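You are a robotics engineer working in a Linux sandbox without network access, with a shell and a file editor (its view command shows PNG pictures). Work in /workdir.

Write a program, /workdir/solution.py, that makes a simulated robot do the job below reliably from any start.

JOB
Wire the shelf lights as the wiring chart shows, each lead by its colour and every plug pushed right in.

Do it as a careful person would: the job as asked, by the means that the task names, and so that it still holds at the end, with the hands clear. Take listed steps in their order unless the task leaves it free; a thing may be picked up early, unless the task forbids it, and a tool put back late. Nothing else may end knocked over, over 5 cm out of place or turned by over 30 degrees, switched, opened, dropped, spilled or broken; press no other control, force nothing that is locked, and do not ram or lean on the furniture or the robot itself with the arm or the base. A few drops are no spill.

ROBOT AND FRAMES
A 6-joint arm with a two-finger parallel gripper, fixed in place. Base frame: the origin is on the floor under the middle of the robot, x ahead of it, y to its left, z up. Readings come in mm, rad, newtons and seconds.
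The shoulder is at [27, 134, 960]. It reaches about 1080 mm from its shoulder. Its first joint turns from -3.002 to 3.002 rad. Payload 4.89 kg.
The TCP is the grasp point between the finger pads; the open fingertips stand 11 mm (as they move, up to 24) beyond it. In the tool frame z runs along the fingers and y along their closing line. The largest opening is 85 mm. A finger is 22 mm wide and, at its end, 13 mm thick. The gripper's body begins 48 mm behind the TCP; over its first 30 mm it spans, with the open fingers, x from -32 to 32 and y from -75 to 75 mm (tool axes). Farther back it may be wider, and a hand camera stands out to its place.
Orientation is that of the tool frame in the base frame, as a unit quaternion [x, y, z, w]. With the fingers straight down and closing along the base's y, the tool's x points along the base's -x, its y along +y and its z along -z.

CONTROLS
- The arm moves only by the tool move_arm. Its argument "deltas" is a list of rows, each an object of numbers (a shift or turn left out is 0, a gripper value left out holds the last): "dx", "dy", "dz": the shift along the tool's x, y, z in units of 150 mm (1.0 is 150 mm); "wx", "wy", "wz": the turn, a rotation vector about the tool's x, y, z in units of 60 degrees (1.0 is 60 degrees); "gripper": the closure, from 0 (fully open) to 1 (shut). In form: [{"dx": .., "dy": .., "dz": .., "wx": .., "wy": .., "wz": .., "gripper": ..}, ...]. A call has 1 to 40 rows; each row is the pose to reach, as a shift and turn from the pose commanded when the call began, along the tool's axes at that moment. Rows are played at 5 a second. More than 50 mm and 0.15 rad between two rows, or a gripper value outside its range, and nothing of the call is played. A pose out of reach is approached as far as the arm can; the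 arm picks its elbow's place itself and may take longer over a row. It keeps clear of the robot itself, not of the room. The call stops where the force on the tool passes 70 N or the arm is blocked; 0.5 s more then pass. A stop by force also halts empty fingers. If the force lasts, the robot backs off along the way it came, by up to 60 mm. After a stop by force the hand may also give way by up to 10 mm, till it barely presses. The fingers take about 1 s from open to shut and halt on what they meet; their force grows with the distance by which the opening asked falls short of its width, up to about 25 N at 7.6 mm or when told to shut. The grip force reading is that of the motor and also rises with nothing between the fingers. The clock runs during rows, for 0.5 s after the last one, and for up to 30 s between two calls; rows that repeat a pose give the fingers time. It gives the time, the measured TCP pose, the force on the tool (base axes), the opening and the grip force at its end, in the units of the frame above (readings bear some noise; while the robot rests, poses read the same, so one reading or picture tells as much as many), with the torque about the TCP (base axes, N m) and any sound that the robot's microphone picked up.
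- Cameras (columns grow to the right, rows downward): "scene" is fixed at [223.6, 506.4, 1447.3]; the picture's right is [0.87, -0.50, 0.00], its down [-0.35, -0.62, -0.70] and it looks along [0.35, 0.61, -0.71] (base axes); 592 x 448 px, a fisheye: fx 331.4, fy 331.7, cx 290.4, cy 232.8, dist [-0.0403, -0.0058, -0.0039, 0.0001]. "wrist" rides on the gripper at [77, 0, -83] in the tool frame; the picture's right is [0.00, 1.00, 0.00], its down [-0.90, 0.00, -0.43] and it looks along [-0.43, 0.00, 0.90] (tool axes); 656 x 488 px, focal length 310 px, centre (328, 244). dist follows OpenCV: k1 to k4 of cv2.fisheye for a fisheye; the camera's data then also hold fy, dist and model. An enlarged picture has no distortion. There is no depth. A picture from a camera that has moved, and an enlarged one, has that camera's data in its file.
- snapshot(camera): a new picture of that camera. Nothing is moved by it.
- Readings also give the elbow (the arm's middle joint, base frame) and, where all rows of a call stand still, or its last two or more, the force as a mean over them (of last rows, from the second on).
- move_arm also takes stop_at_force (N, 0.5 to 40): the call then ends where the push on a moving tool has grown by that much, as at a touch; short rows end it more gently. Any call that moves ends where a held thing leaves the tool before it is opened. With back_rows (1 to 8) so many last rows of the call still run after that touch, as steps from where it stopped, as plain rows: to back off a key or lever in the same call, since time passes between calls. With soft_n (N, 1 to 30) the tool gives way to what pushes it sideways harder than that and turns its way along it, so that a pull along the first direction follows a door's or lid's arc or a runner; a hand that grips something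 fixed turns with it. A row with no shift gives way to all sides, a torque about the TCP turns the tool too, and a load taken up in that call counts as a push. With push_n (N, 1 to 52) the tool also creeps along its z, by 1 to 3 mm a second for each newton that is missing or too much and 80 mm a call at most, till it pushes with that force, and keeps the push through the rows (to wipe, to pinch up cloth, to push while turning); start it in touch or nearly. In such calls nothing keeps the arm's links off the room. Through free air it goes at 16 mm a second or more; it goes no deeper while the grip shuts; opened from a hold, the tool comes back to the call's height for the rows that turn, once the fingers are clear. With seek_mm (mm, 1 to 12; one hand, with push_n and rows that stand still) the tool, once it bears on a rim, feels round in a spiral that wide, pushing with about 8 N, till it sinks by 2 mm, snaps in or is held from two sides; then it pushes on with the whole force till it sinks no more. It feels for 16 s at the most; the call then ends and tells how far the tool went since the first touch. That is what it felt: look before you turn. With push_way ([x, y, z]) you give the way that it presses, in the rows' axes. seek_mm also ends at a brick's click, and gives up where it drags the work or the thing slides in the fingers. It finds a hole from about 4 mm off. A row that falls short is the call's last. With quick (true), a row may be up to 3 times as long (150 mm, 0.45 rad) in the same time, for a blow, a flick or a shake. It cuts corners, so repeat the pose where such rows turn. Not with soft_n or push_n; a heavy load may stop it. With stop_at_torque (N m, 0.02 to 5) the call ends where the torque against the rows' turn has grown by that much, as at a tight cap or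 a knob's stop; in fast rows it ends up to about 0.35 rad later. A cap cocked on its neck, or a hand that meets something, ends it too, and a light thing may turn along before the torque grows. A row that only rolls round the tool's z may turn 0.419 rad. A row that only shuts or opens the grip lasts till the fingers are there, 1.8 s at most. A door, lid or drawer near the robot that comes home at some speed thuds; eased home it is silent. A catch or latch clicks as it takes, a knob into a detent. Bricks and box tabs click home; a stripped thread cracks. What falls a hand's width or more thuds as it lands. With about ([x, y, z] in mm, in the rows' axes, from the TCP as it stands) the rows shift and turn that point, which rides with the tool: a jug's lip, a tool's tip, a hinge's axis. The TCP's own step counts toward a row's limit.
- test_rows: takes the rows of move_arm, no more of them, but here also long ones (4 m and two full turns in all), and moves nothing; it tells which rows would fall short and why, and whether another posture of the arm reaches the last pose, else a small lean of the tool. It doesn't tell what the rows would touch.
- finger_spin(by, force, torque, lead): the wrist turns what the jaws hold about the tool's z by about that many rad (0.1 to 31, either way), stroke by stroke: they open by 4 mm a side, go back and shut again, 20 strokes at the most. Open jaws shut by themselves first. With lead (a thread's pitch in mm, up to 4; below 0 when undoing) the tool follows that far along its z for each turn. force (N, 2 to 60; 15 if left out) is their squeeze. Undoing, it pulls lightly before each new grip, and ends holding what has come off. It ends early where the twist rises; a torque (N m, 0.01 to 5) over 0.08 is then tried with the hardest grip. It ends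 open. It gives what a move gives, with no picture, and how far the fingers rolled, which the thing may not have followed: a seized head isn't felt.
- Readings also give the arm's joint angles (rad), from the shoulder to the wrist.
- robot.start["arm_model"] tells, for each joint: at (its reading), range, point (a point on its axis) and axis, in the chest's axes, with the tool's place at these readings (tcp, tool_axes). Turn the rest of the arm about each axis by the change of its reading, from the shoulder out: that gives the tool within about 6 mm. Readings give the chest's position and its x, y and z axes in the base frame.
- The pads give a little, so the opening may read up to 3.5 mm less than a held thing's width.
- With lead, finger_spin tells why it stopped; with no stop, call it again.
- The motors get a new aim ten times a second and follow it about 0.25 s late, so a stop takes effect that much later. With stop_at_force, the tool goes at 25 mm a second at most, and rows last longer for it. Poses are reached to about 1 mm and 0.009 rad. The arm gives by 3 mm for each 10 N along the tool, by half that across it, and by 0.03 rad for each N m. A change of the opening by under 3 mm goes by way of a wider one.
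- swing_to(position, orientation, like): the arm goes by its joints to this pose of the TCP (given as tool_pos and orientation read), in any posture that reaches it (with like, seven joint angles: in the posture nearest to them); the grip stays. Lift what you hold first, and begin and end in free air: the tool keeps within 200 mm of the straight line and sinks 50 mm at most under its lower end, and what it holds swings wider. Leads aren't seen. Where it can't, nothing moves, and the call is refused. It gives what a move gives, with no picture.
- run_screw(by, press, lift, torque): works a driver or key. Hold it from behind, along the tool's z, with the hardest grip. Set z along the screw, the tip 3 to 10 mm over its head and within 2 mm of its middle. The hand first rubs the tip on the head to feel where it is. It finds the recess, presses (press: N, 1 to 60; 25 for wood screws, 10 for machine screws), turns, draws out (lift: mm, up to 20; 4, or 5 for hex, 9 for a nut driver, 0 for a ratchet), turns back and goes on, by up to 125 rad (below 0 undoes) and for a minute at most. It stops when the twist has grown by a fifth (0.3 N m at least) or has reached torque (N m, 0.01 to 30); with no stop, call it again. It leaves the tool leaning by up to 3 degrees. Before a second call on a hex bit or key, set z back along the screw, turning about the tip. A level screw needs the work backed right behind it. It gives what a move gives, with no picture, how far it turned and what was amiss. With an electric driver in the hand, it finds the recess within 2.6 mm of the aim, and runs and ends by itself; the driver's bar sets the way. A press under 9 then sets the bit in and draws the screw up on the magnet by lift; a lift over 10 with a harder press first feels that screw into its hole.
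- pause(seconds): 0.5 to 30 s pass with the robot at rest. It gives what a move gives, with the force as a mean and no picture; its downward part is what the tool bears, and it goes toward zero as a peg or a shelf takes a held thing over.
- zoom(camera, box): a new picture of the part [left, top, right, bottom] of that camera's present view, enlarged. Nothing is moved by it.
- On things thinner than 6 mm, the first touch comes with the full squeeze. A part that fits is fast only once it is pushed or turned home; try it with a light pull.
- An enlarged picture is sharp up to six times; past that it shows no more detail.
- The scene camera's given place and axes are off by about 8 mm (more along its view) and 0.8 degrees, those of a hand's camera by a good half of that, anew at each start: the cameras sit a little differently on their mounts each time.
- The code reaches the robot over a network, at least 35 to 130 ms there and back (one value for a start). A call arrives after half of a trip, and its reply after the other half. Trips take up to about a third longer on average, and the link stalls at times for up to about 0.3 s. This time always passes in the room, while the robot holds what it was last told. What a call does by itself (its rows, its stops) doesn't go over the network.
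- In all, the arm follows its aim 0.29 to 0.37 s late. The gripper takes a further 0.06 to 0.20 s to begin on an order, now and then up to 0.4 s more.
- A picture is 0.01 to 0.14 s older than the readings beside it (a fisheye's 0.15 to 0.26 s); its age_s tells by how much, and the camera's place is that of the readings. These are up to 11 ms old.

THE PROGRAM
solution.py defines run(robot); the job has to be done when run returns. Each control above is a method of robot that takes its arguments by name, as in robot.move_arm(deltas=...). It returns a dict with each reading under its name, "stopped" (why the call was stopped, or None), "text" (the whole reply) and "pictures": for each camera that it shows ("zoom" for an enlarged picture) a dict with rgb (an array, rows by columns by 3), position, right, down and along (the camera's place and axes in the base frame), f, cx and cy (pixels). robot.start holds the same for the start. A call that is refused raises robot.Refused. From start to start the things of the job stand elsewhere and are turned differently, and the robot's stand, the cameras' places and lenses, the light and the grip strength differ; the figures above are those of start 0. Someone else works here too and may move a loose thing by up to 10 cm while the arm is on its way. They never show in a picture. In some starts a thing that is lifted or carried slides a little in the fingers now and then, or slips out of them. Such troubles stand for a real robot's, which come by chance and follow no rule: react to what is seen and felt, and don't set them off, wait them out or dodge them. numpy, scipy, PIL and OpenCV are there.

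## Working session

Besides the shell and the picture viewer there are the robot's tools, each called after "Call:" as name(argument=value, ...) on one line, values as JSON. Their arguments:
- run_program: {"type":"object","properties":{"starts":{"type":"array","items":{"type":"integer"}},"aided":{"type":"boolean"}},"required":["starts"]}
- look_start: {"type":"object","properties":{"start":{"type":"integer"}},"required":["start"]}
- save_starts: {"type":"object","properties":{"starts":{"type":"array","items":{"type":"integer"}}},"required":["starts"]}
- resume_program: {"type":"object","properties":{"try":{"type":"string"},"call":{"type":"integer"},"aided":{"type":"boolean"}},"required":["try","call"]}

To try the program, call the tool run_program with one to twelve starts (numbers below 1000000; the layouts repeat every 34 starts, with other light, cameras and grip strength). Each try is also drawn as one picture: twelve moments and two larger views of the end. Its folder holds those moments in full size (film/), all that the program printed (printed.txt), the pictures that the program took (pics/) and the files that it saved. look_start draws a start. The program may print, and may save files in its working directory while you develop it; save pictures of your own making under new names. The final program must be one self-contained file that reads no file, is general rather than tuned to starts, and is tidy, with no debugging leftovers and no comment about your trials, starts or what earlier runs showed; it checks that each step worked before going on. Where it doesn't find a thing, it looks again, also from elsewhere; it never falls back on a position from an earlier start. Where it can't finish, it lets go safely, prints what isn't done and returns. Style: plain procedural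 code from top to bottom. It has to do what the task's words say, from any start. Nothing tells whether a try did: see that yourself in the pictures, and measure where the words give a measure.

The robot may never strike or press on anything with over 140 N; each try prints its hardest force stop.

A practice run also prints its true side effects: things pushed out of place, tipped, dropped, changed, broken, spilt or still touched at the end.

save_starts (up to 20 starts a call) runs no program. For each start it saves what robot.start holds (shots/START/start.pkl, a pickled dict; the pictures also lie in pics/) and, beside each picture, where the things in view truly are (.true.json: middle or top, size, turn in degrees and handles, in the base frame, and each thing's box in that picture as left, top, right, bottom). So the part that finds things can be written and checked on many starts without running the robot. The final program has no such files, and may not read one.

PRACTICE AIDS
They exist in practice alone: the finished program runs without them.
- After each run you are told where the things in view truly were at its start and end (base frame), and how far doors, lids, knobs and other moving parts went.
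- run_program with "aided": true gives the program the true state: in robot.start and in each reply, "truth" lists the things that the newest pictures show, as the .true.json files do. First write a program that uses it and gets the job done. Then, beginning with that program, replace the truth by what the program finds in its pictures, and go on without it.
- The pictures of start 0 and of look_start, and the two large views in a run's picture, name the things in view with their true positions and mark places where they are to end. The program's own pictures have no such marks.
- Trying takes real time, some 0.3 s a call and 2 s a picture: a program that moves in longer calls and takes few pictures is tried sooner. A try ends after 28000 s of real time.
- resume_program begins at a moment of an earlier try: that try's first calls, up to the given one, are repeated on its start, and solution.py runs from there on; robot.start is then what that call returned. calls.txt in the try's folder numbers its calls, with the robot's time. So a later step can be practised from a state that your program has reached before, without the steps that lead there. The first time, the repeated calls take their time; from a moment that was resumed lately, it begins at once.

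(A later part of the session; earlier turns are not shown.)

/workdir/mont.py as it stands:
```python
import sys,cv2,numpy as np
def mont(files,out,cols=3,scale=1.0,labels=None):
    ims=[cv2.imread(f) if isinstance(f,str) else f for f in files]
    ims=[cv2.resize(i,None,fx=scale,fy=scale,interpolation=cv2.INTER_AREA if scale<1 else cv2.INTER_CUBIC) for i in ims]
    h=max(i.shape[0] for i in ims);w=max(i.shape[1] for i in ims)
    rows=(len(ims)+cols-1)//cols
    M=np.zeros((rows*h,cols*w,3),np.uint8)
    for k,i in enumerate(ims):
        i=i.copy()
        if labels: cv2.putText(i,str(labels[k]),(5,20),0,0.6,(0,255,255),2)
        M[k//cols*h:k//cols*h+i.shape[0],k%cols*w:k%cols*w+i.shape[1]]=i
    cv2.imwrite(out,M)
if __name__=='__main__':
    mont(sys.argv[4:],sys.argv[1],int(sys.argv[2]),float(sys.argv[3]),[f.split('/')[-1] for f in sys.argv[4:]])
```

View /workdir/v/sc0.png

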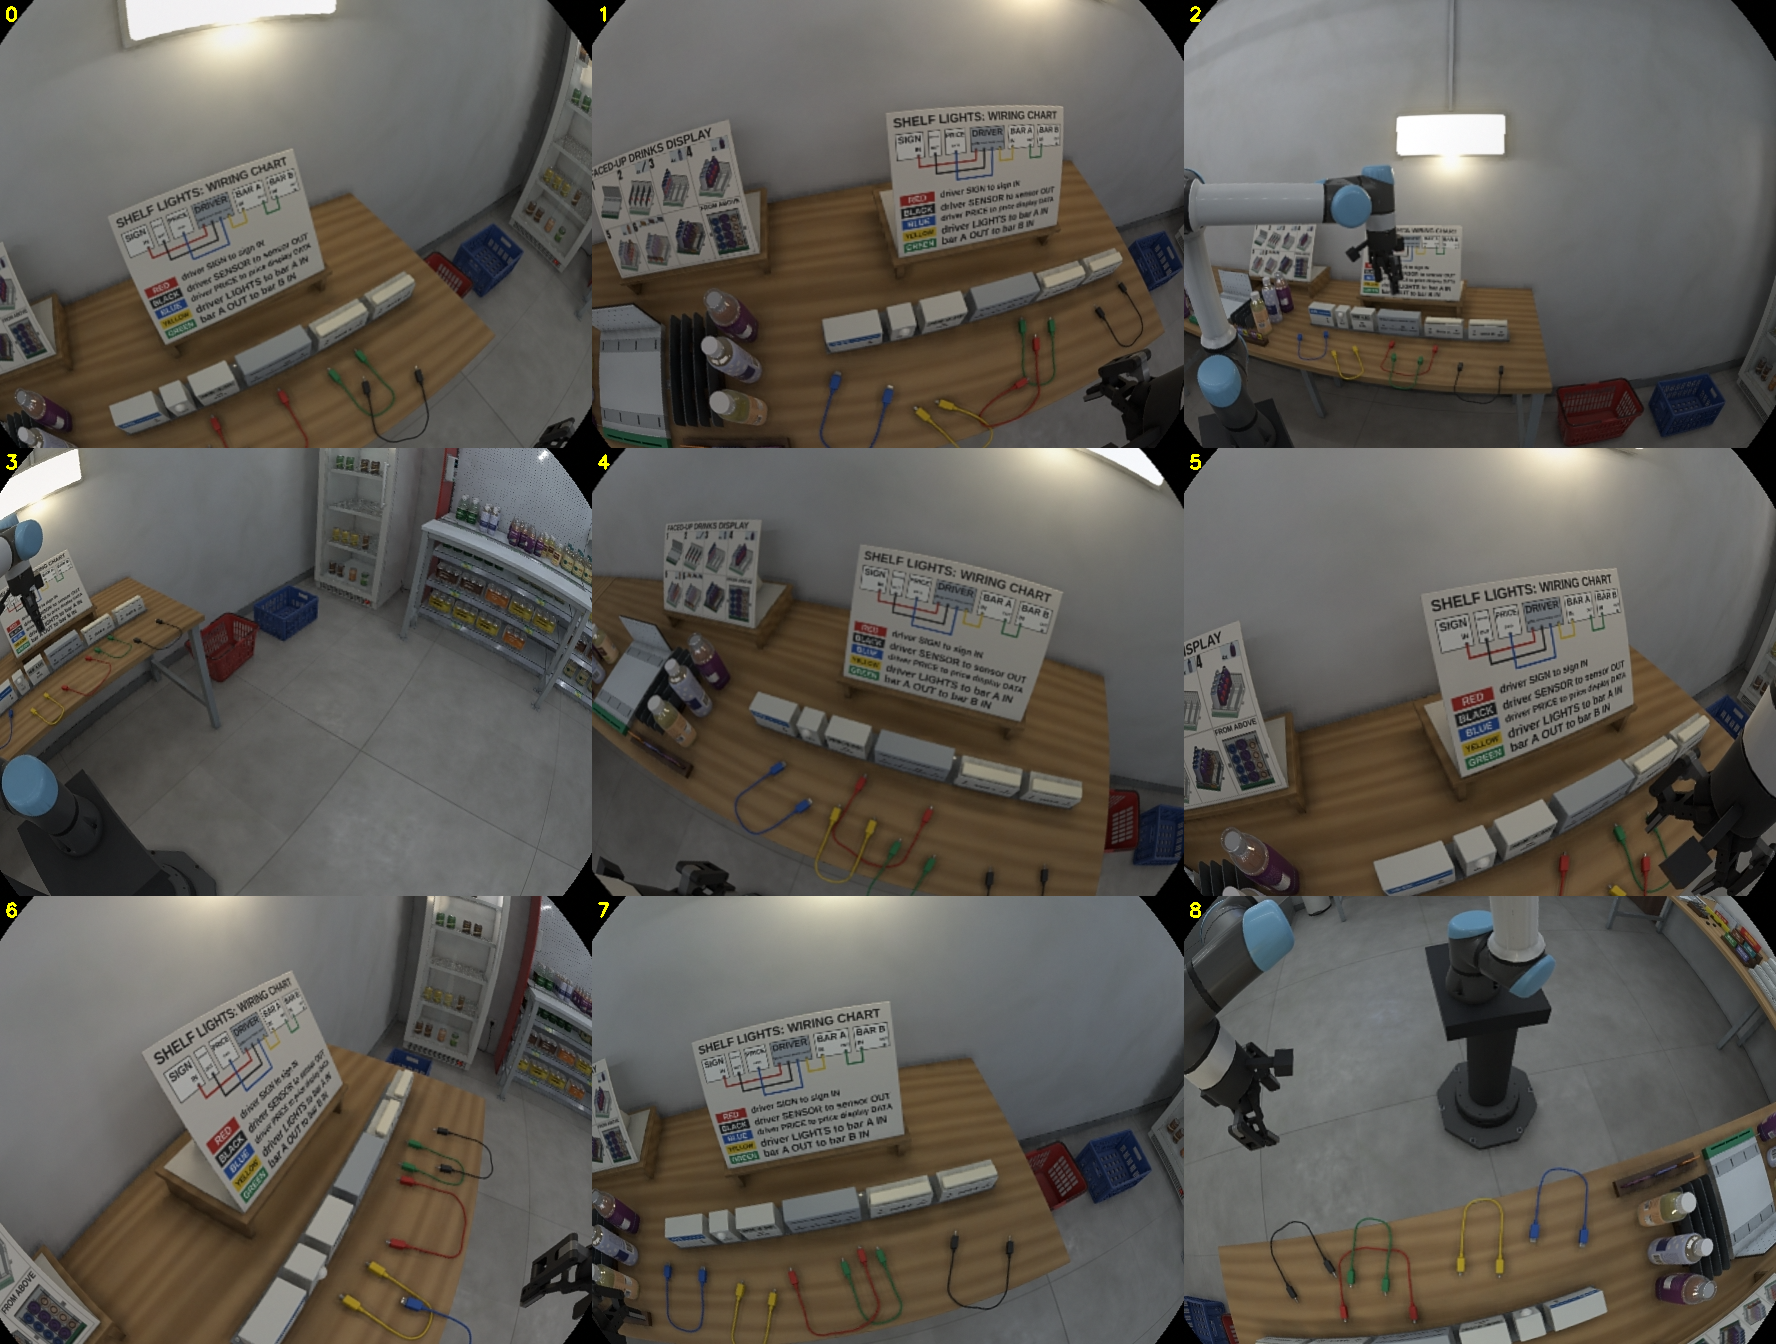

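View /workdir/v/sc1.png

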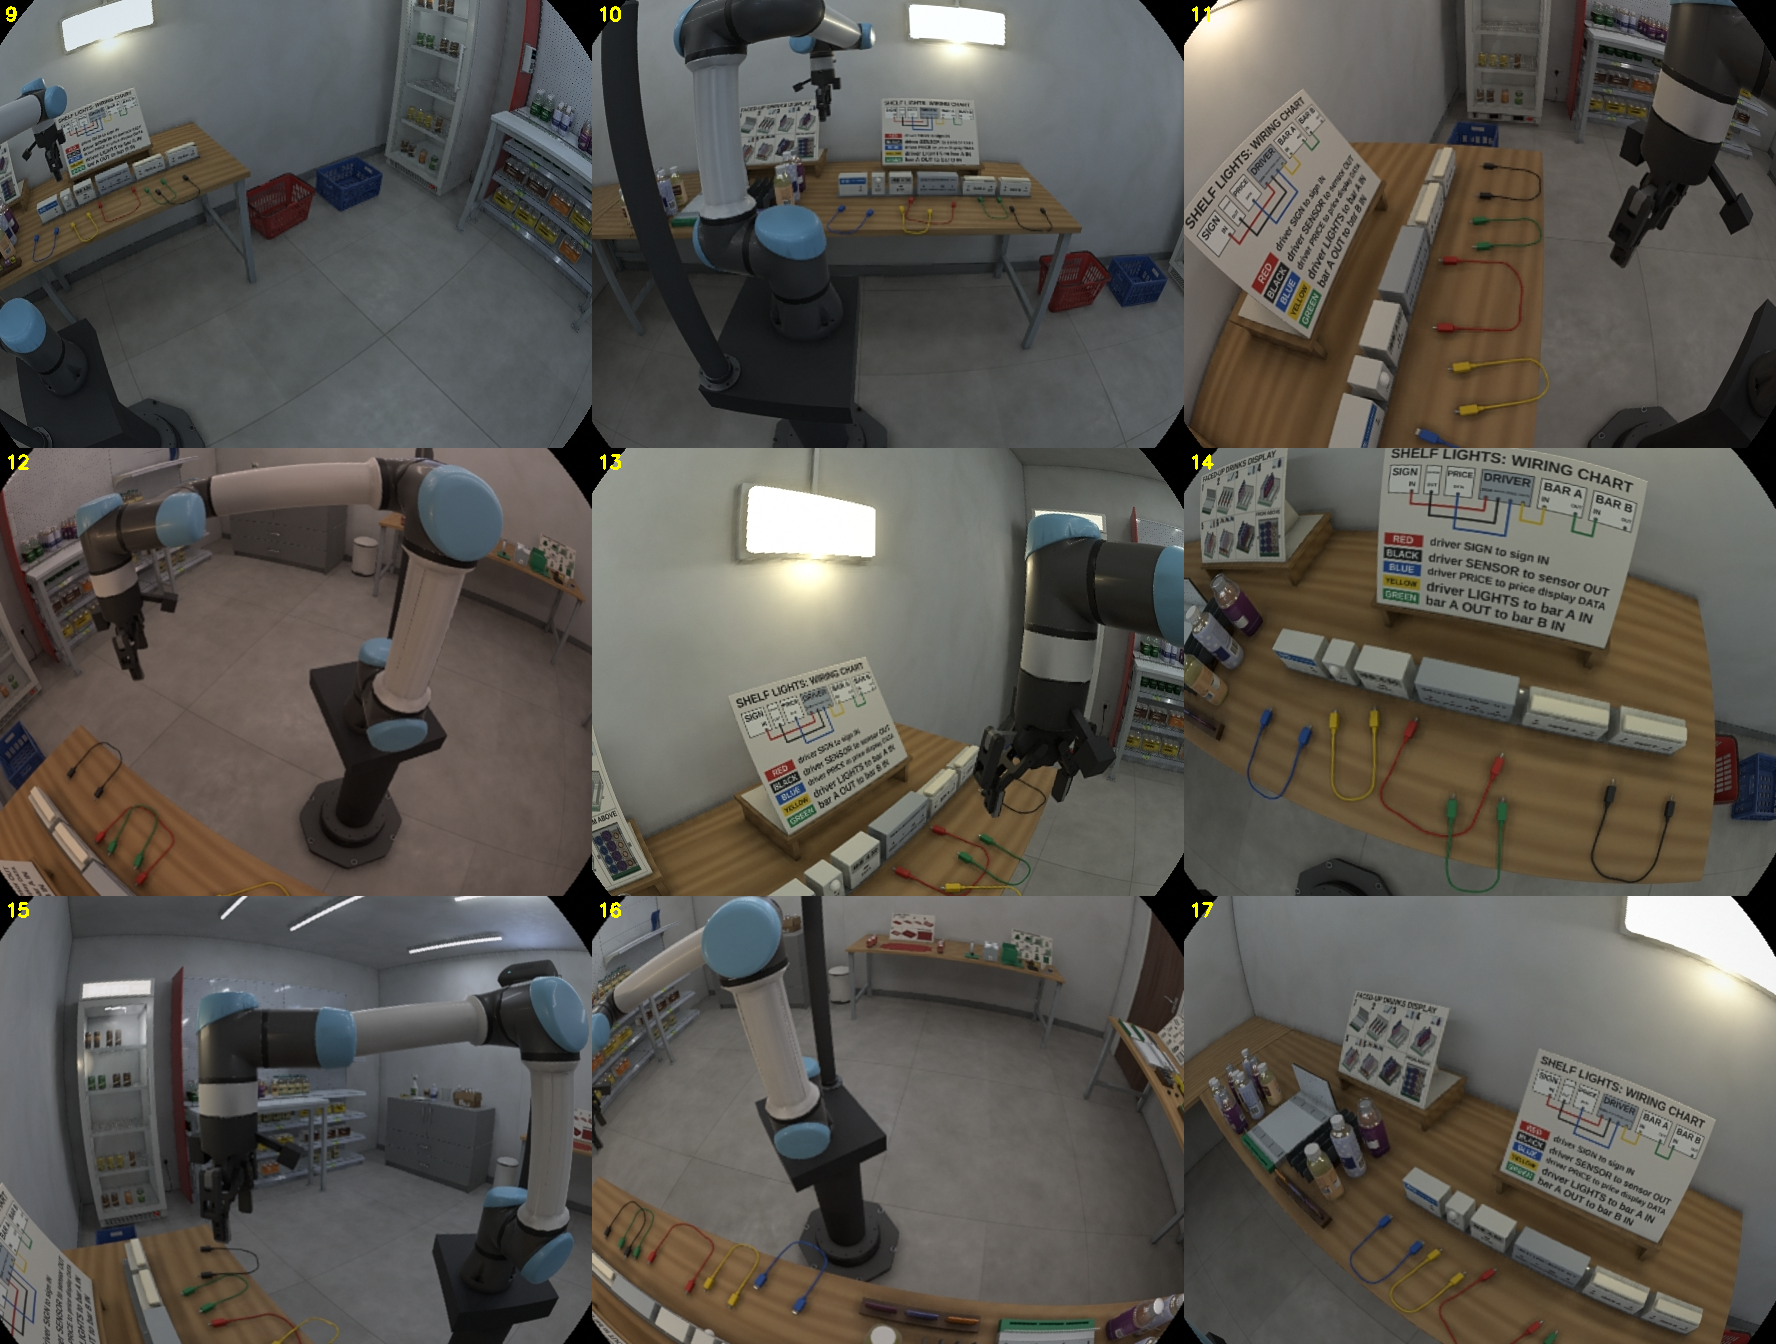

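View /workdir/v/sc2.png

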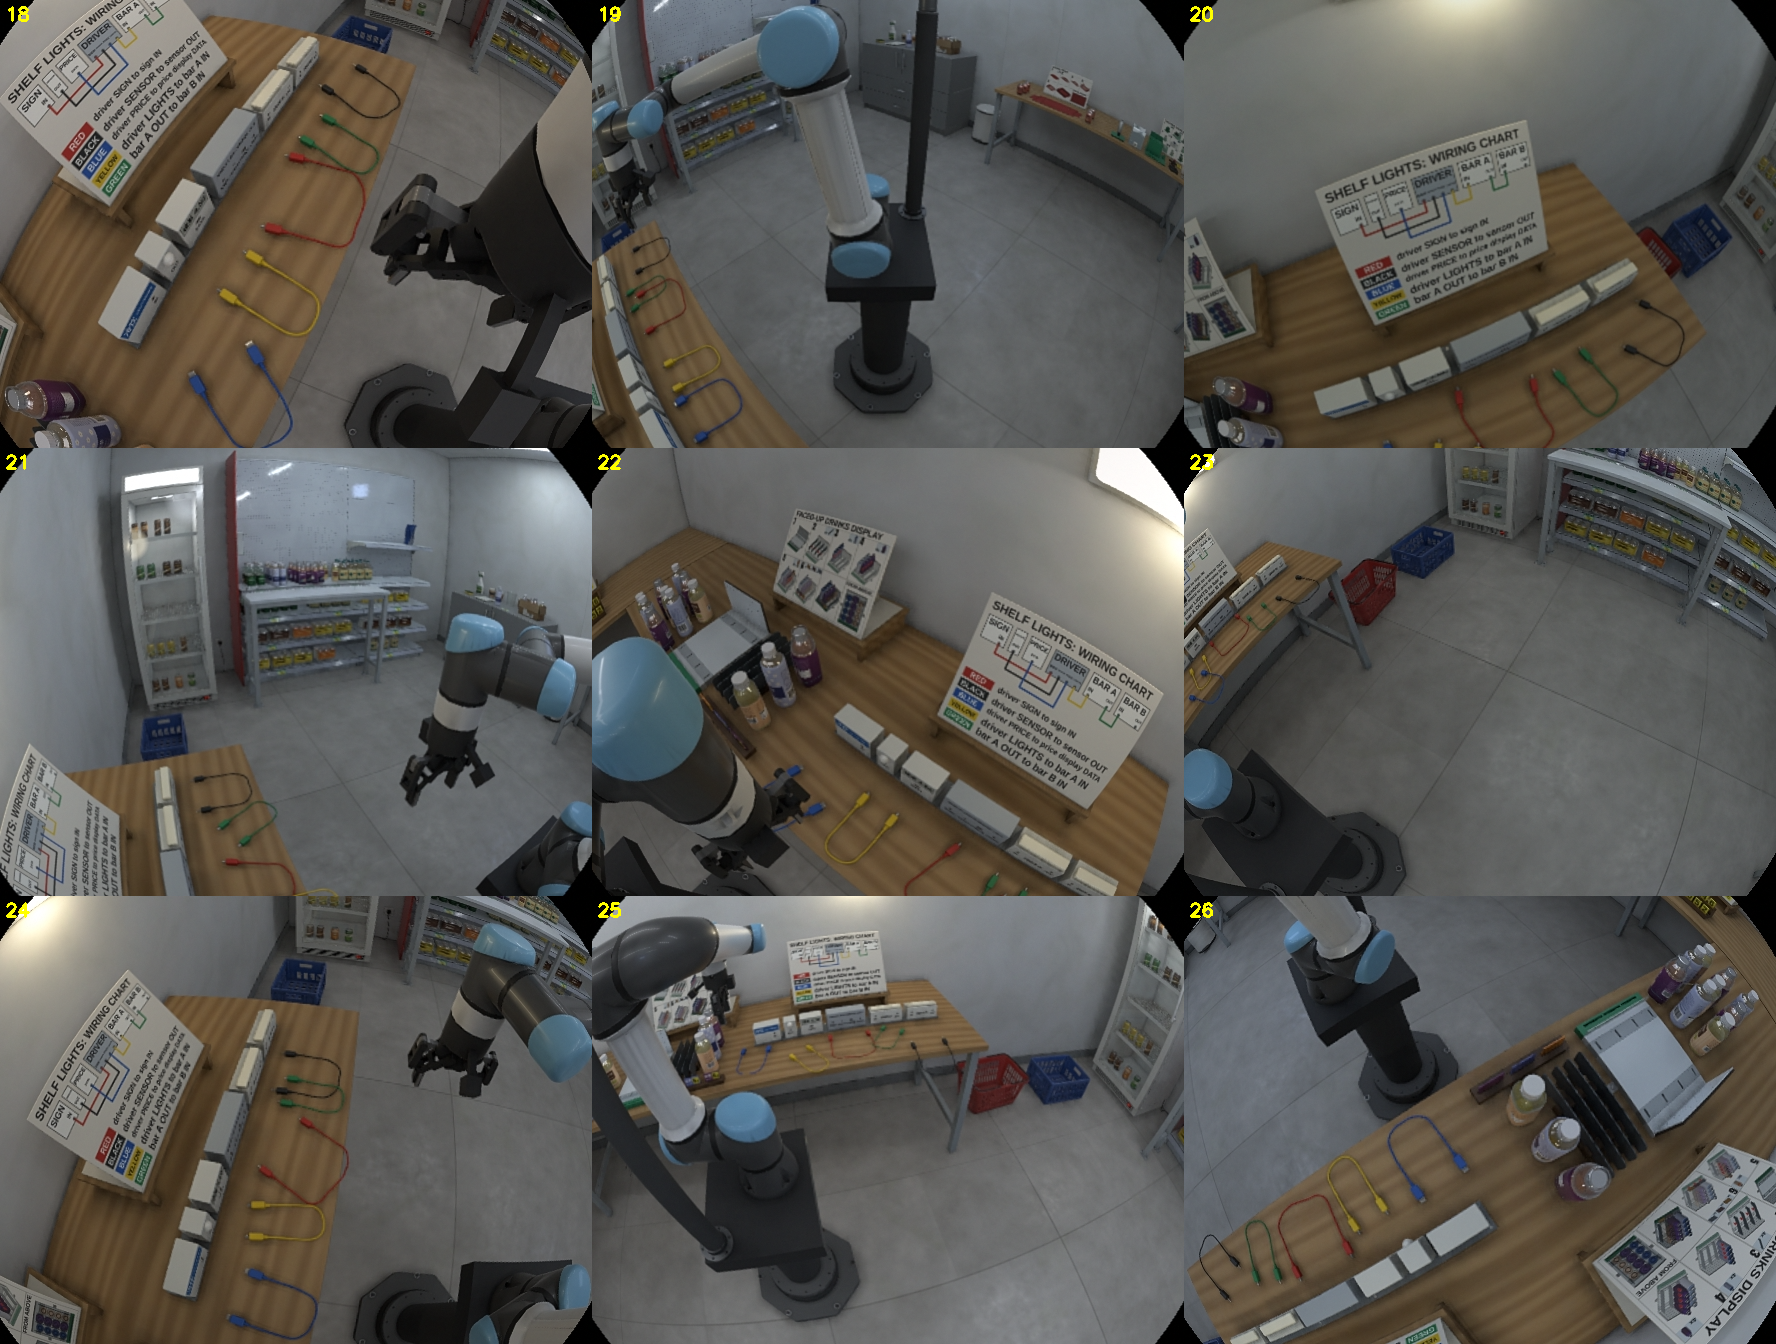

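View /workdir/v/sc3.png

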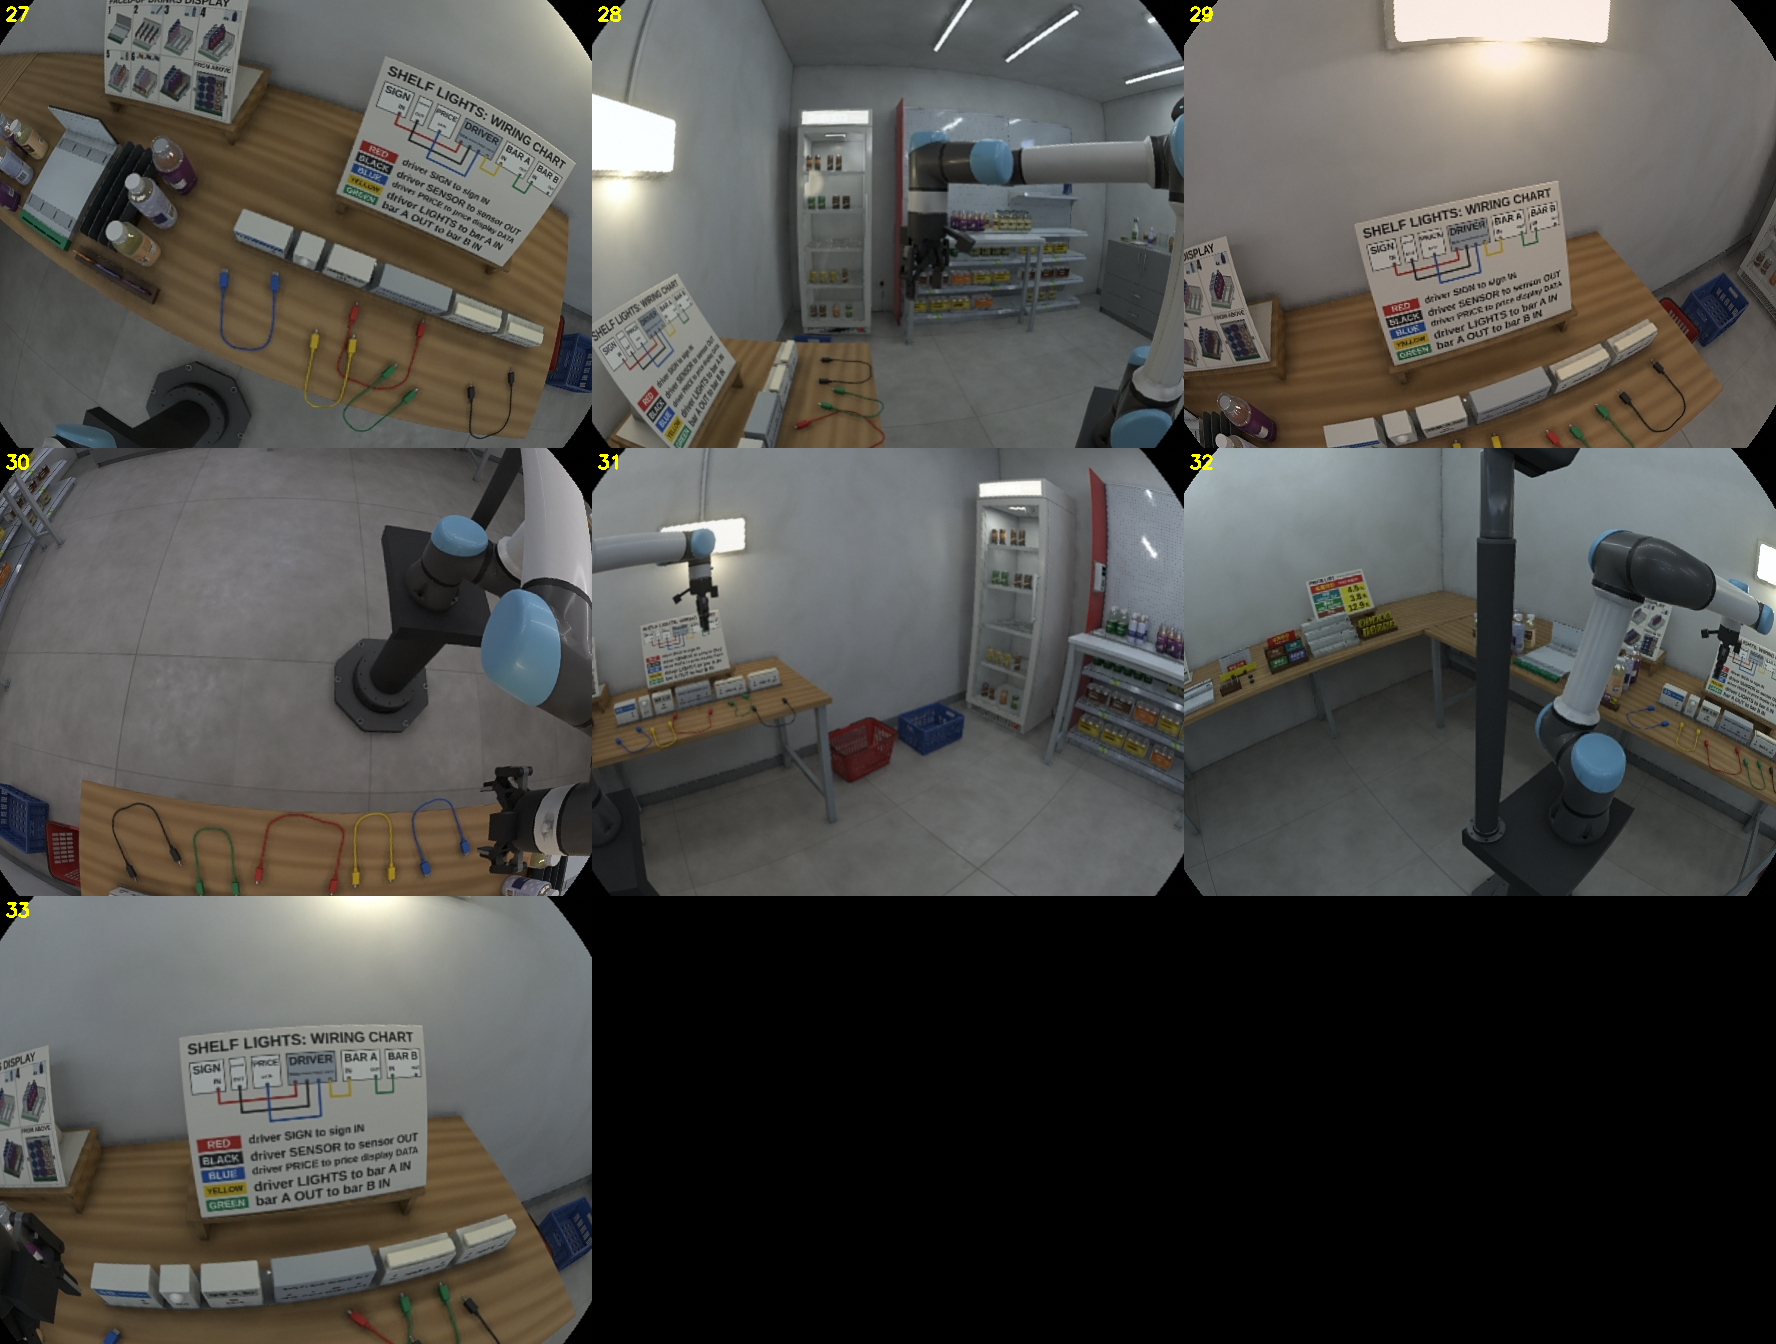

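```bash
cd /workdir; python3 -c "
import json,pickle,numpy as np
names=set()
for i in range(34):
    d=pickle.load(open(f'shots/{i}/start.pkl','rb'))
    t=json.load(open(f'shots/{i}/pics/000_scene.true.json'))['things']
    for x in t: names.add(x['name'])
    w=d['pictures']['wrist']
    print(i,np.round(d['tool_pos']),d['chest position'][2],'sc',np.round(d['pictures']['scene']['position']),'f',w['f'],w['rgb'].shape[:2], ' '.join('%s(%d,%d,%d)'%(x['name'][:3],x['centre'][0],x['centre'][1],x['yaw']) for x in t if 'plug' in x['name']), [x['centre'][2] for x in t if 'plug' in x['name']][:1])
print(names)
"
```

```text
0 [ 518.  250. 1037.] 960.1 sc [ 224.  506. 1447.] f 310.4 (488, 656) red(150,699,-3) red(310,690,-3) bla(479,614,-23) bla(600,561,-23) blu(-84,635,2) blu(26,640,2) yel(104,639,-29) yel(175,600,-29) gre(434,677,5) gre(514,683,5) [747.0]
1 [ 287.  424. 1118.] 960.1 sc [  51.  506. 1446.] f 310.4 (488, 656) red(377,524,-82) red(447,598,-19) bla(670,609,16) bla(797,645,16) blu(-3,632,-27) blu(94,582,-27) yel(154,527,32) yel(205,533,53) gre(428,649,-17) gre(505,625,-17) [748.0]
2 [ 558.   56. 1089.] 960.0 sc [ 227. -642. 1452.] f 310.4 (488, 656) red(640,251,-47) red(749,134,-47) bla(757,6,-49) bla(843,-94,-49) blu(451,452,-20) yel(434,312,-11) yel(513,297,-11) gre(608,179,-33) gre(672,111,-44) [747.0]
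3 [ 265.  348. 1107.] 960.1 sc [ 226. -495. 1447.] f 310.4 (488, 656) red(256,547,26) red(400,617,26) bla(591,531,14) bla(720,562,14) blu(-106,681,-15) blu(0,651,-15) yel(101,556,18) yel(177,580,18) gre(451,628,18) gre(527,653,18) [747.0]
4 [ 252.  377. 1104.] 960.0 sc [ 398.  506. 1446.] f 310.4 (488, 656) red(291,691,-10) red(449,663,-10) bla(617,557,10) bla(747,580,10) blu(97,659,-34) blu(189,599,-33) yel(263,607,-2) yel(343,605,-3) gre(404,576,-12) gre(482,559,-12) [747.0]
5 [ 281.  487. 1018.] 960.2 sc [  53.  507. 1288.] f 310.4 (488, 656) red(285,593,-35) red(416,502,-36) bla(654,544,-5) bla(785,533,-5) blu(-21,533,-12) blu(87,510,-12) yel(260,472,12) yel(336,490,13) gre(410,586,-14) gre(488,567,-14) [747.0]
6 [ 217.  420. 1025.] 960.0 sc [  57.  654. 1288.] f 310.4 (488, 656) red(393,596,10) red(551,623,10) bla(631,545,13) bla(760,576,13) blu(179,523,1) blu(289,524,1) yel(249,629,-11) yel(327,614,-11) gre(592,631,3) gre(672,636,3) [747.0]
7 [  94.  481. 1107.] 959.9 sc [ 401.  506. 1446.] f 310.4 (488, 656) red(240,645,8) red(397,666,4) bla(601,647,-24) bla(722,594,-24) blu(-96,686,-8) blu(12,670,-8) yel(110,630,-21) yel(185,602,-21) gre(357,646,7) gre(437,656,7) [747.0]
8 [ 472.  398. 1054.] 959.9 sc [ 219.  647. 1445.] f 310.4 (488, 656) red(376,754,-7) red(534,734,-7) bla(543,628,23) bla(664,681,24) blu(-15,683,-23) blu(86,640,-23) yel(176,693,-17) yel(252,670,-17) gre(420,683,-18) gre(495,656,-17) [747.0]
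9 [ 229.  463. 1071.] 960.0 sc [ 404. -494. 1448.] f 310.4 (488, 656) red(292,726,2) red(452,732,2) bla(541,640,11) bla(672,664,10) blu(-36,710,-11) blu(72,688,-11) yel(155,668,13) yel(233,686,13) gre(582,697,9) [747.0]
10 [  42.  552. 1097.] 959.9 sc [ 220. -491. 1289.] f 310.4 (488, 656) red(327,647,-14) red(482,606,-14) bla(706,576,-5) blu(71,585,-19) blu(174,549,-19) yel(287,572,4) yel(384,547,-9) gre(599,653,-1) gre(679,651,-1) [747.0]
11 [ 464.  210. 1046.] 959.9 sc [ 406.  496. 1287.] f 310.4 (488, 656) red(648,380,-38) red(775,282,-38) bla(898,94,-42) bla(995,5,-42) blu(435,613,-58) blu(494,520,-58) yel(496,439,-28) yel(567,402,-28) gre(765,202,-31) gre(833,160,-31) [747.0]
12 [ 560.    2. 1110.] 960.0 sc [ 398.  493. 1447.] f 310.4 (488, 656) red(702,296,-46) red(812,180,-46) bla(823,49,-36) bla(930,-28,-36) blu(408,609,-79) blu(429,501,-79) yel(519,440,-79) yel(534,361,-79) gre(705,249,-29) gre(776,210,-29) [747.0]
13 [ 488.  289. 1065.] 960.1 sc [ 230.  499. 1292.] f 310.4 (488, 656) red(668,392,-43) red(787,284,-42) bla(903,115,-59) bla(971,1,-59) blu(389,496,-36) blu(478,431,-36) yel(529,320,-13) yel(607,302,-13) gre(685,251,-57) gre(728,184,-57) [747.0]
14 [ 478.  332. 1034.] 960.0 sc [ 399.  504. 1285.] f 310.4 (488, 656) red(253,644,-10) red(411,618,-10) bla(614,608,-6) bla(746,595,-6) blu(-52,580,-3) blu(58,575,-3) yel(108,620,18) yel(184,645,18) gre(357,531,10) gre(435,545,10) [747.0]
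15 [ 571.  248. 1064.] 960.0 sc [ 402.  640. 1293.] f 310.4 (488, 656) red(574,304,-54) red(667,174,-54) bla(770,19,-61) bla(828,-100,-64) blu(441,471,-50) yel(464,247,-23) yel(535,212,-24) gre(712,137,-30) gre(781,96,-30) [747.0]
16 [ 592.  -37. 1052.] 960.0 sc [ 216.  644. 1447.] f 310.4 (488, 656) red(528,265,-51) red(628,140,-51) bla(721,92,-47) bla(805,-12,-44) blu(284,416,-58) blu(342,322,-58) yel(425,341,-53) yel(473,277,-53) gre(682,105,-40) gre(741,51,-41) [747.0]
17 [ 360.  257. 1084.] 960.1 sc [ 396.  506. 1448.] f 310.4 (488, 656) red(283,735,-21) red(432,677,-21) bla(628,691,17) bla(755,729,17) blu(-1,709,-5) blu(109,699,-5) yel(154,708,-13) yel(232,689,-13) gre(476,669,-9) gre(555,656,-9) [747.0]
18 [ 136.  413. 1064.] 960.2 sc [  54.  502. 1285.] f 310.4 (488, 656) red(244,631,10) red(401,658,10) bla(621,680,-20) bla(745,634,-20) blu(-56,623,-34) blu(35,561,-34) yel(102,645,-6) yel(181,637,-6) gre(449,656,-13) gre(527,639,-13) [747.0]
19 [ 627.  114. 1038.] 960.0 sc [  50.  642. 1448.] f 310.4 (488, 656) red(683,277,-50) red(785,154,-50) bla(849,59,-53) bla(929,-46,-53) blu(433,544,-47) blu(508,464,-47) yel(525,430,-52) yel(575,367,-52) gre(784,210,-46) gre(840,153,-46) [747.0]
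20 [ -23.  605. 1089.] 960.0 sc [ 223.  656. 1449.] f 310.4 (488, 656) red(227,748,-17) red(380,701,-17) bla(624,655,34) bla(733,730,34) blu(-68,693,-1) blu(42,691,-1) yel(139,659,-31) yel(208,618,-30) gre(440,690,10) gre(519,705,10) [747.0]
21 [ 314.  298. 1057.] 960.1 sc [  59.  647. 1450.] f 310.4 (488, 656) red(349,690,-19) red(501,638,-19) bla(693,670,0) bla(825,670,0) blu(120,655,2) yel(284,582,-1) yel(364,581,-1) gre(556,590,30) gre(626,630,30) [747.0]
22 [ 248.  468. 1058.] 959.9 sc [ 396.  505. 1447.] f 310.4 (488, 656) red(436,686,-16) red(591,643,-12) bla(711,693,-23) bla(832,640,-23) blu(43,604,-17) blu(149,572,-17) yel(212,659,1) yel(292,660,1) gre(551,674,2) gre(632,677,2) [747.0]
23 [ 284.  484. 1110.] 960.2 sc [ 225. -497. 1446.] f 310.4 (488, 656) red(300,758,0) red(460,758,0) bla(621,625,10) bla(751,649,10) blu(97,600,25) blu(197,646,25) yel(156,732,-8) yel(235,720,-8) gre(483,674,-6) gre(563,666,-6) [747.0]
24 [ 414.  312. 1030.] 959.9 sc [  55.  501. 1446.] f 310.4 (488, 656) red(315,616,-26) red(459,549,-26) bla(542,630,2) bla(674,634,2) blu(-25,601,-8) blu(83,586,-8) yel(164,603,10) yel(234,615,12) gre(506,608,-1) gre(586,607,-1) [747.0]
25 [ -27.  432. 1039.] 960.0 sc [ 222. -493. 1447.] f 310.4 (488, 656) red(306,638,-3) red(459,628,5) blu(-55,667,-11) blu(53,645,-11) yel(149,550,31) yel(217,592,31) gre(527,649,-35) [747.0]
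26 [ 483.  407. 1106.] 960.1 sc [  49.  648. 1445.] f 310.4 (488, 656) red(343,588,-5) red(503,575,-4) bla(692,471,28) bla(809,532,28) blu(30,559,3) blu(140,565,3) yel(221,547,3) yel(300,552,3) gre(563,556,-17) gre(640,533,-17) [747.0]
27 [ 346.  292. 1054.] 960.1 sc [ 219.  503. 1445.] f 310.4 (488, 656) red(340,592,5) red(500,605,5) bla(690,501,27) bla(808,561,27) blu(57,555,19) blu(161,592,19) yel(283,508,12) yel(361,525,12) gre(460,496,-30) gre(529,456,-30) [747.0]
28 [ 549.  111. 1112.] 960.0 sc [ 227.  642. 1294.] f 310.4 (488, 656) red(602,310,-8) red(761,288,-8) bla(880,113,-45) bla(974,21,-44) blu(415,585,-41) blu(499,513,-41) yel(564,471,-55) yel(610,405,-55) gre(780,190,-70) gre(808,115,-67) [747.0]
29 [ 380.  268. 1060.] 959.8 sc [ 223.  507. 1448.] f 310.4 (488, 656) red(281,570,12) red(438,603,12) bla(635,609,9) bla(765,630,9) blu(103,608,-28) blu(201,556,-28) yel(246,654,-9) yel(325,642,-9) gre(489,590,11) gre(568,606,11) [748.0]
30 [ 111.  552. 1032.] 959.9 sc [ 400.  497. 1445.] f 310.4 (488, 656) red(294,713,-7) red(453,694,-7) bla(639,679,32) bla(751,748,32) blu(-17,644,21) blu(86,684,21) yel(168,688,5) yel(247,695,5) gre(501,734,9) gre(580,747,9) [747.0]
31 [ 501.  396. 1117.] 960.0 sc [ 406. -642. 1291.] f 310.4 (488, 656) red(332,635,-17) red(485,589,-17) bla(655,516,0) bla(787,515,0) blu(67,545,30) blu(162,600,30) gre(582,619,21) gre(657,647,21) [747.0]
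32 [ 216.  569. 1069.] 960.1 sc [ 213. -494. 1450.] f 310.4 (488, 656) red(279,664,21) red(427,722,21) bla(624,714,16) bla(751,751,16) blu(80,657,-35) yel(146,700,7) yel(226,710,7) gre(480,674,25) gre(552,708,25) [747.0]
33 [ 207.  564. 1030.] 960.0 sc [ 401.  508. 1288.] f 310.4 (488, 656) red(407,550,37) red(536,645,37) bla(622,564,19) bla(747,606,19) blu(109,627,-29) blu(205,573,-29) yel(260,554,16) yel(337,576,16) gre(623,650,-1) gre(703,648,-1) [747.0]
{'red lead', 'green lead', 'blue lead', 'yellow lead', 'bottle cap', 'green plug', 'black lead', 'wiring chart', 'energy row ticket', 'yellow plug', 'blue plug', 'black plug', 'red plug', 'pomelo tea bottle'}
```

```bash
cd /workdir; grep -h -A0 -o '{"name": "wiring chart"[^}]*}' shots/*/pics/*.true.json | sort -u | head; cat > base.py <<'E'
import numpy as np, cv2, pickle, json
from scipy.spatial.transform import Rotation as Rot

S = {}

def note(r):
    S['r'] = r
    S['p'] = np.array(r['tool_pos'], float)
    S['R'] = Rot.from_quat(r['orientation']).as_matrix()
    return r

def tool_R(yaw, tilt=0.0):
    """yaw: heading (deg) the camera looks toward; tilt: fingers lean forward."""
    a = np.radians(yaw); t = np.radians(tilt)
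    f = np.array([np.cos(a), np.sin(a), 0.0]); up = np.array([0, 0, 1.0])
    z = -up * np.cos(t) + f * np.sin(t)
    x = -f * np.cos(t) - up * np.sin(t)
    return np.column_stack([x, np.cross(z, x), z])

def rows_to(p, R, grip=None, step=45.0, astep=0.14):
    d = S['R'].T @ (np.array(p, float) - S['p'])
    w = Rot.from_matrix(S['R'].T @ R).as_rotvec()
    n = int(max(1, np.ceil(np.linalg.norm(d) / step), np.ceil(np.linalg.norm(w) / astep)))
    rows = []
    for i in range(1, n + 1):
        a = d * i / n / 150; b = w * i / n / np.radians(60)
        row = dict(dx=a[0], dy=a[1], dz=a[2], wx=b[0], wy=b[1], wz=b[2])
        if grip is not None: row['gripper'] = grip
        rows.append({k: float(v) for k, v in row.items()})
    return rows

def goto(robot, p, R, grip=None, **kw):
    r = note(robot.move_arm(deltas=rows_to(p, R, grip), **kw))
    print('goto', np.round(p, 1), '->', S['p'], r['stopped'], r['ft_force'], r['width'], list(r.get('pictures', {})), r['time'])
    return r
E
cat base.py > solution.py; cat >> solution.py <<'E'

def run(robot):
    note(robot.start)
    print(robot.start.keys())
    r=goto(robot,[300,600,1050],tool_R(90))
    print(r['text']); print(r.keys())
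    r=robot.snapshot(camera='wrist'); print(r['text'], r.keys())
    for x in (100,300,500):
        goto(robot,[x,700,860],tool_R(90,25))
        r=robot.snapshot(camera='wrist')
        r=robot.zoom(camera='wrist',box=[164,60,492,304]); print(r['text'], {k:v if k!='rgb' else v.shape for k,v in r['pictures']['zoom'].items()})
    goto(robot,[310,690,800],tool_R(90,0))
    r=robot.snapshot(camera='wrist')
    print(json.dumps(r.get('truth')))
E
```

```text
--
{"name": "wiring chart", "centre": [393.0, 890.0, 953.0], "size": [420.0, 193.0, 265.0], "yaw": 1.0, "tilt": 0, "foot_top_z": [820.0, 1085.0], "box": [236, 113, 445, 329]}
{"name": "wiring chart", "centre": [393.0, 890.0, 953.0], "size": [420.0, 193.0, 265.0], "yaw": 1.0, "tilt": 0, "foot_top_z": [820.0, 1085.0], "box": [575, 211, 656, 417]}
{"name": "wiring chart", "centre": [874.0, 464.0, 953.0], "size": [420.0, 193.0, 265.0], "yaw": -45.0, "tilt": 0, "foot_top_z": [820.0, 1085.0], "box": [-58, 272, 169, 567]}
{"name": "wiring chart", "centre": [874.0, 464.0, 953.0], "size": [420.0, 193.0, 265.0], "yaw": -45.0, "tilt": 0, "foot_top_z": [820.0, 1085.0], "box": [329, 252, 656, 488]}
```

Call:
run_program(starts=[0], aided=true)

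```text
start 0: the program ran to its end; ended at 11 s after 13 calls; force stops 0; side effects: none; picture: runs/004_start0/film.png
truly, at the start (base frame, mm): red lead middle [224.0, 592.0, 743.0]; red plug middle [150.0, 699.0, 747.0], turned -3.0 degrees; red plug middle [310.0, 690.0, 747.0], turned -3.0 degrees; black lead middle [500.0, 495.0, 740.0]; black plug middle [479.0, 614.0, 748.0], turned -23.0 degrees; black plug middle [600.0, 561.0, 747.0], turned -23.0 degrees; blue lead middle [-26.0, 542.0, 743.0]; blue plug middle [-84.0, 635.0, 747.0], turned 2.0 degrees; blue plug middle [26.0, 640.0, 747.0], turned 2.0 degrees; yellow lead middle [95.0, 540.0, 743.0]; yellow plug middle [104.0, 639.0, 747.0], turned -29.0 degrees; yellow plug middle [175.0, 600.0, 747.0], turned -29.0 degrees; green lead middle [481.0, 590.0, 743.0]; green plug middle [434.0, 677.0, 747.0], turned 5.0 degrees; green plug middle [514.0, 683.0, 747.0], turned 5.0 degrees
truly, at the end (base frame, mm): red lead middle [224.0, 592.0, 743.0]; red plug middle [150.0, 699.0, 747.0], turned -3.0 degrees; red plug middle [310.0, 690.0, 747.0], turned -3.0 degrees; black lead middle [500.0, 495.0, 740.0]; black plug middle [600.0, 561.0, 747.0], turned -23.0 degrees; blue lead middle [-26.0, 542.0, 743.0]; blue plug middle [-84.0, 635.0, 747.0], turned 2.0 degrees; blue plug middle [26.0, 640.0, 747.0], turned 2.0 degrees; yellow lead middle [95.0, 540.0, 743.0]; yellow plug middle [104.0, 639.0, 747.0], turned -29.0 degrees; yellow plug middle [175.0, 600.0, 747.0], turned -29.0 degrees; green lead middle [481.0, 590.0, 743.0]; green plug middle [434.0, 677.0, 747.0], turned 5.0 degrees; green plug middle [514.0, 683.0, 747.0], turned 5.0 degrees; wiring chart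 middle [335.0, 990.0, 953.0], turned 2.0 degrees
goto [310 690 800] -> [309.4 691.3 799.8] None [0.8, 0.0, -1.4] 85.1 [] 11.2
[{"name": "red lead", "centre": [224.0, 592.0, 743.0], "corners": [[309.0, 667.0, 747.0], [149.0, 676.0, 747.0], [150.0, 567.0, 742.0], [294.0, 565.0, 742.0]], "top_z": 748.0}, {"name": "red plug", "centre": [150.0, 699.0, 747.0], "size": [15.0, 15.0, 50.0], "yaw": -3.0, "tilt": 90, "foot_top_z": [740.0, 755.0]}, {"name": "red plug", "centre": [310.0, 690.0, 747.0], "size": [15.0, 15.0, 50.0], "yaw": -3.0, "tilt": 90, "foot_top_z": [740.0, 755.0]}, {"name": "black lead", "centre": [500.0, 495.0, 740.0], "corners": [[590.0, 538.0, 748.0], [469.0, 591.0, 748.0], [437.0, 494.0, 741.0], [530.0, 443.0, 731.0]], "top_z": 749.0}, {"name": "black plug", "centre": [479.0, 614.0, 748.0], "size": [15.0, 15.0, 54.0], "yaw": -23.0, "tilt": 89, "foot_top_z": [740.0, 756.0]}, {"name": "black plug", "centre": [600.0, 561.0, 747.0], "size": [15.0, 15.0, 54.0], "yaw": -23.0, "tilt": 90, "foot_top_z": [740.0, 755.0]}, {"name": "blue lead", "centre": [-26.0, 542.0, 743.0], "corners": [[17.0, 506.0, 742.0], [27.0, 617.0, 747.0], [-83.0, 613.0, 747.0], [-69.0, 506.0, 742.0]], "top_z": 748.0}, {"name": "blue plug", "centre": [-84.0, 635.0, 747.0], "size": [18.0, 15.0, 49.0], "yaw": 2.0, "tilt": 90, "foot_top_z": [740.0, 755.0]}, {"name": "blue plug", "centre": [26.0, 640.0, 747.0], "size": [18.0, 15.0, 49.0], "yaw": 2.0, "tilt": 90, "foot_top_z": [740.0, 755.0]}, {"name": "yellow lead", "centre": [95.0, 540.0, 743.0], "corners": [[164.0, 580.0, 747.0], [93.0, 619.0, 747.0], [49.0, 515.0, 742.0], [103.0, 491.0, 742.0]], "top_z": 748.0}, {"name": "yellow plug", "centre": [104.0, 639.0, 747.0], "size": [15.0, 15.0, 50.0], "yaw": -29.0, "tilt": 90, "foot_top_z": [740.0, 755.0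]}, {"name": "yellow plug", "centre": [175.0, 600.0, 747.0], "size": [15.0, 15.0, 50.0], "yaw": -29.0, "tilt": 90, "foot_top_z": [740.0, 755.0]}, {"name": "green lead", "centre": [481.0, 590.0, 743.0], "corners": [[519.0, 556.0, 742.0], [516.0, 661.0, 747.0], [436.0, 654.0, 747.0], [454.0, 547.0, 742.0]], "top_z": 748.0}, {"name": "green plug", "centre": [434.0, 677.0, 747.0], "size": [15.0, 15.0, 50.0], "yaw": 5.0, "tilt": 90, "foot_top_z": [740.0, 755.0]}, {"name": "green plug", "centre": [514.0, 683.0, 747.0], "size": [15.0, 15.0, 50.0], "yaw": 5.0, "tilt": 90, "foot_top_z": [740.0, 755.0]}, {"name": "wiring chart", "centre": [335.0, 990.0, 953.0], "size": [420.0, 193.0, 265.0], "yaw": 2.0, "tilt": 0, "foot_top_z": [820.0, 1085.0]}]
```

```bash
cd /workdir; cat runs/004_start0/printed.txt | cut -c1-400 | head -70; ls runs/004_start0 runs/004_start0/pics; python3 mont.py v/a.png 3 0.9 runs/004_start0/pics/*wrist.png; 
```

```text
dict_keys(['stopped', 'text', 'time', 'tool_pos', 'orientation', 'ft_force', 'moment', 'width', 'finger_force', 'joint angles', 'elbow', 'chest position', 'chest axes', 'truth', 'pictures', 'arm_model'])
goto [ 300  600 1050] -> [ 299.7  600.2 1050.6] None [0.1, -0.8, 0.6] 85.1 [] 3.3
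time: 3.3
tool_pos: [299.7, 600.2, 1050.6]
orientation: [-0.706, 0.708, -0.001, -0.001]
ft_force: [0.1, -0.8, 0.6]
moment: [-0.03, -0.01, -0.04]
width: 85.1
finger_force: 0.0
joint angles: [0.983, 0.353, 0.0, 1.388, 1.737, 1.573, -0.586]
elbow: [134.6, 125.9, 1361.0]
joints allow a turn about the tool's z of: [3.491, -2.443]
chest position: [-0.1, 0.1, 960.1]
chest axes: [[1.0, 0.0001, 0.0], [-0.0001, 1.0, 0.0], [0.0, 0.0, 1.0]]
dict_keys(['stopped', 'text', 'time', 'tool_pos', 'orientation', 'ft_force', 'moment', 'width', 'finger_force', 'joint angles', 'elbow', "joints allow a turn about the tool's z of", 'chest position', 'chest axes', 'truth', 'pictures'])
taken dict_keys(['stopped', 'text', 'taken', 'truth', 'pictures'])
goto [100 700 860] -> [100.4 699.5 859.7] None [-0.1, 0.2, 1.0] 85.1 [] 5.5
2.00 times; it has an f, cx and cy of its own {'position': array([101. , 595. , 903.5]), 'right': array([-1.0e+00, -3.6e-03,  6.0e-04]), 'down': array([-0.0018,  0.6365,  0.7713]), 'along': array([-0.0032,  0.7713, -0.6365]), 'f': 620.8, 'cx': 328.0, 'cy': 368.0, 'age_s': 0.041, 'rgb': (488, 656, 3)}
goto [300 700 860] -> [299.2 700.5 860.3] None [-0.1, -0.3, 0.8] 85.1 [] 7.4
2.00 times; it has an f, cx and cy of its own {'position': array([300.5, 595.4, 903.8]), 'right': array([-1.    , -0.0041,  0.0026]), 'down': array([-6.000e-04,  6.365e-01,  7.713e-01]), 'along': array([-0.0048,  0.7713, -0.6365]), 'f': 620.8, 'cx': 328.0, 'cy': 368.0, 'age_s': 0.044, 'rgb': (488, 656, 3)}
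goto [500 700 860] -> [502.4 698.2 861.1] None [0.4, 0.7, -0.4] 85.1 [] 9.4
2.00 times; it has an f, cx and cy of its own {'position': array([502.4, 593.2, 904. ]), 'right': array([-1.0e+00,  9.0e-04, -5.5e-03]), 'down': array([-0.0037,  0.6325,  0.7746]), 'along': array([ 0.0042,  0.7746, -0.6325]), 'f': 620.8, 'cx': 328.0, 'cy': 368.0, 'age_s': 0.043, 'rgb': (488, 656, 3)}
goto [310 690 800] -> [309.4 691.3 799.8] None [0.8, 0.0, -1.4] 85.1 [] 11.2
[{"name": "red lead", "centre": [224.0, 592.0, 743.0], "corners": [[309.0, 667.0, 747.0], [149.0, 676.0, 747.0], [150.0, 567.0, 742.0], [294.0, 565.0, 742.0]], "top_z": 748.0}, {"name": "red plug", "centre": [150.0, 699.0, 747.0], "size": [15.0, 15.0, 50.0], "yaw": -3.0, "tilt": 90, "foot_top_z": [740.0, 755.0]}, {"name": "red plug", "centre": [310.0, 690.0, 747.0], "size": [15.0, 15.0, 50.0], "ya
runs/004_start0:
calls.txt
film
film.png
pics
printed.txt
solution.py

runs/004_start0/pics:
000_scene.json
000_scene.png
000_wrist.json
000_wrist.png
002_wrist.json
002_wrist.png
005_wrist.json
005_wrist.png
006_zoom.json
006_zoom.png
008_wrist.json
008_wrist.png
009_zoom.json
009_zoom.png
011_wrist.json
011_wrist.png
012_zoom.json
012_zoom.png
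015_wrist.json
015_wrist.png
```

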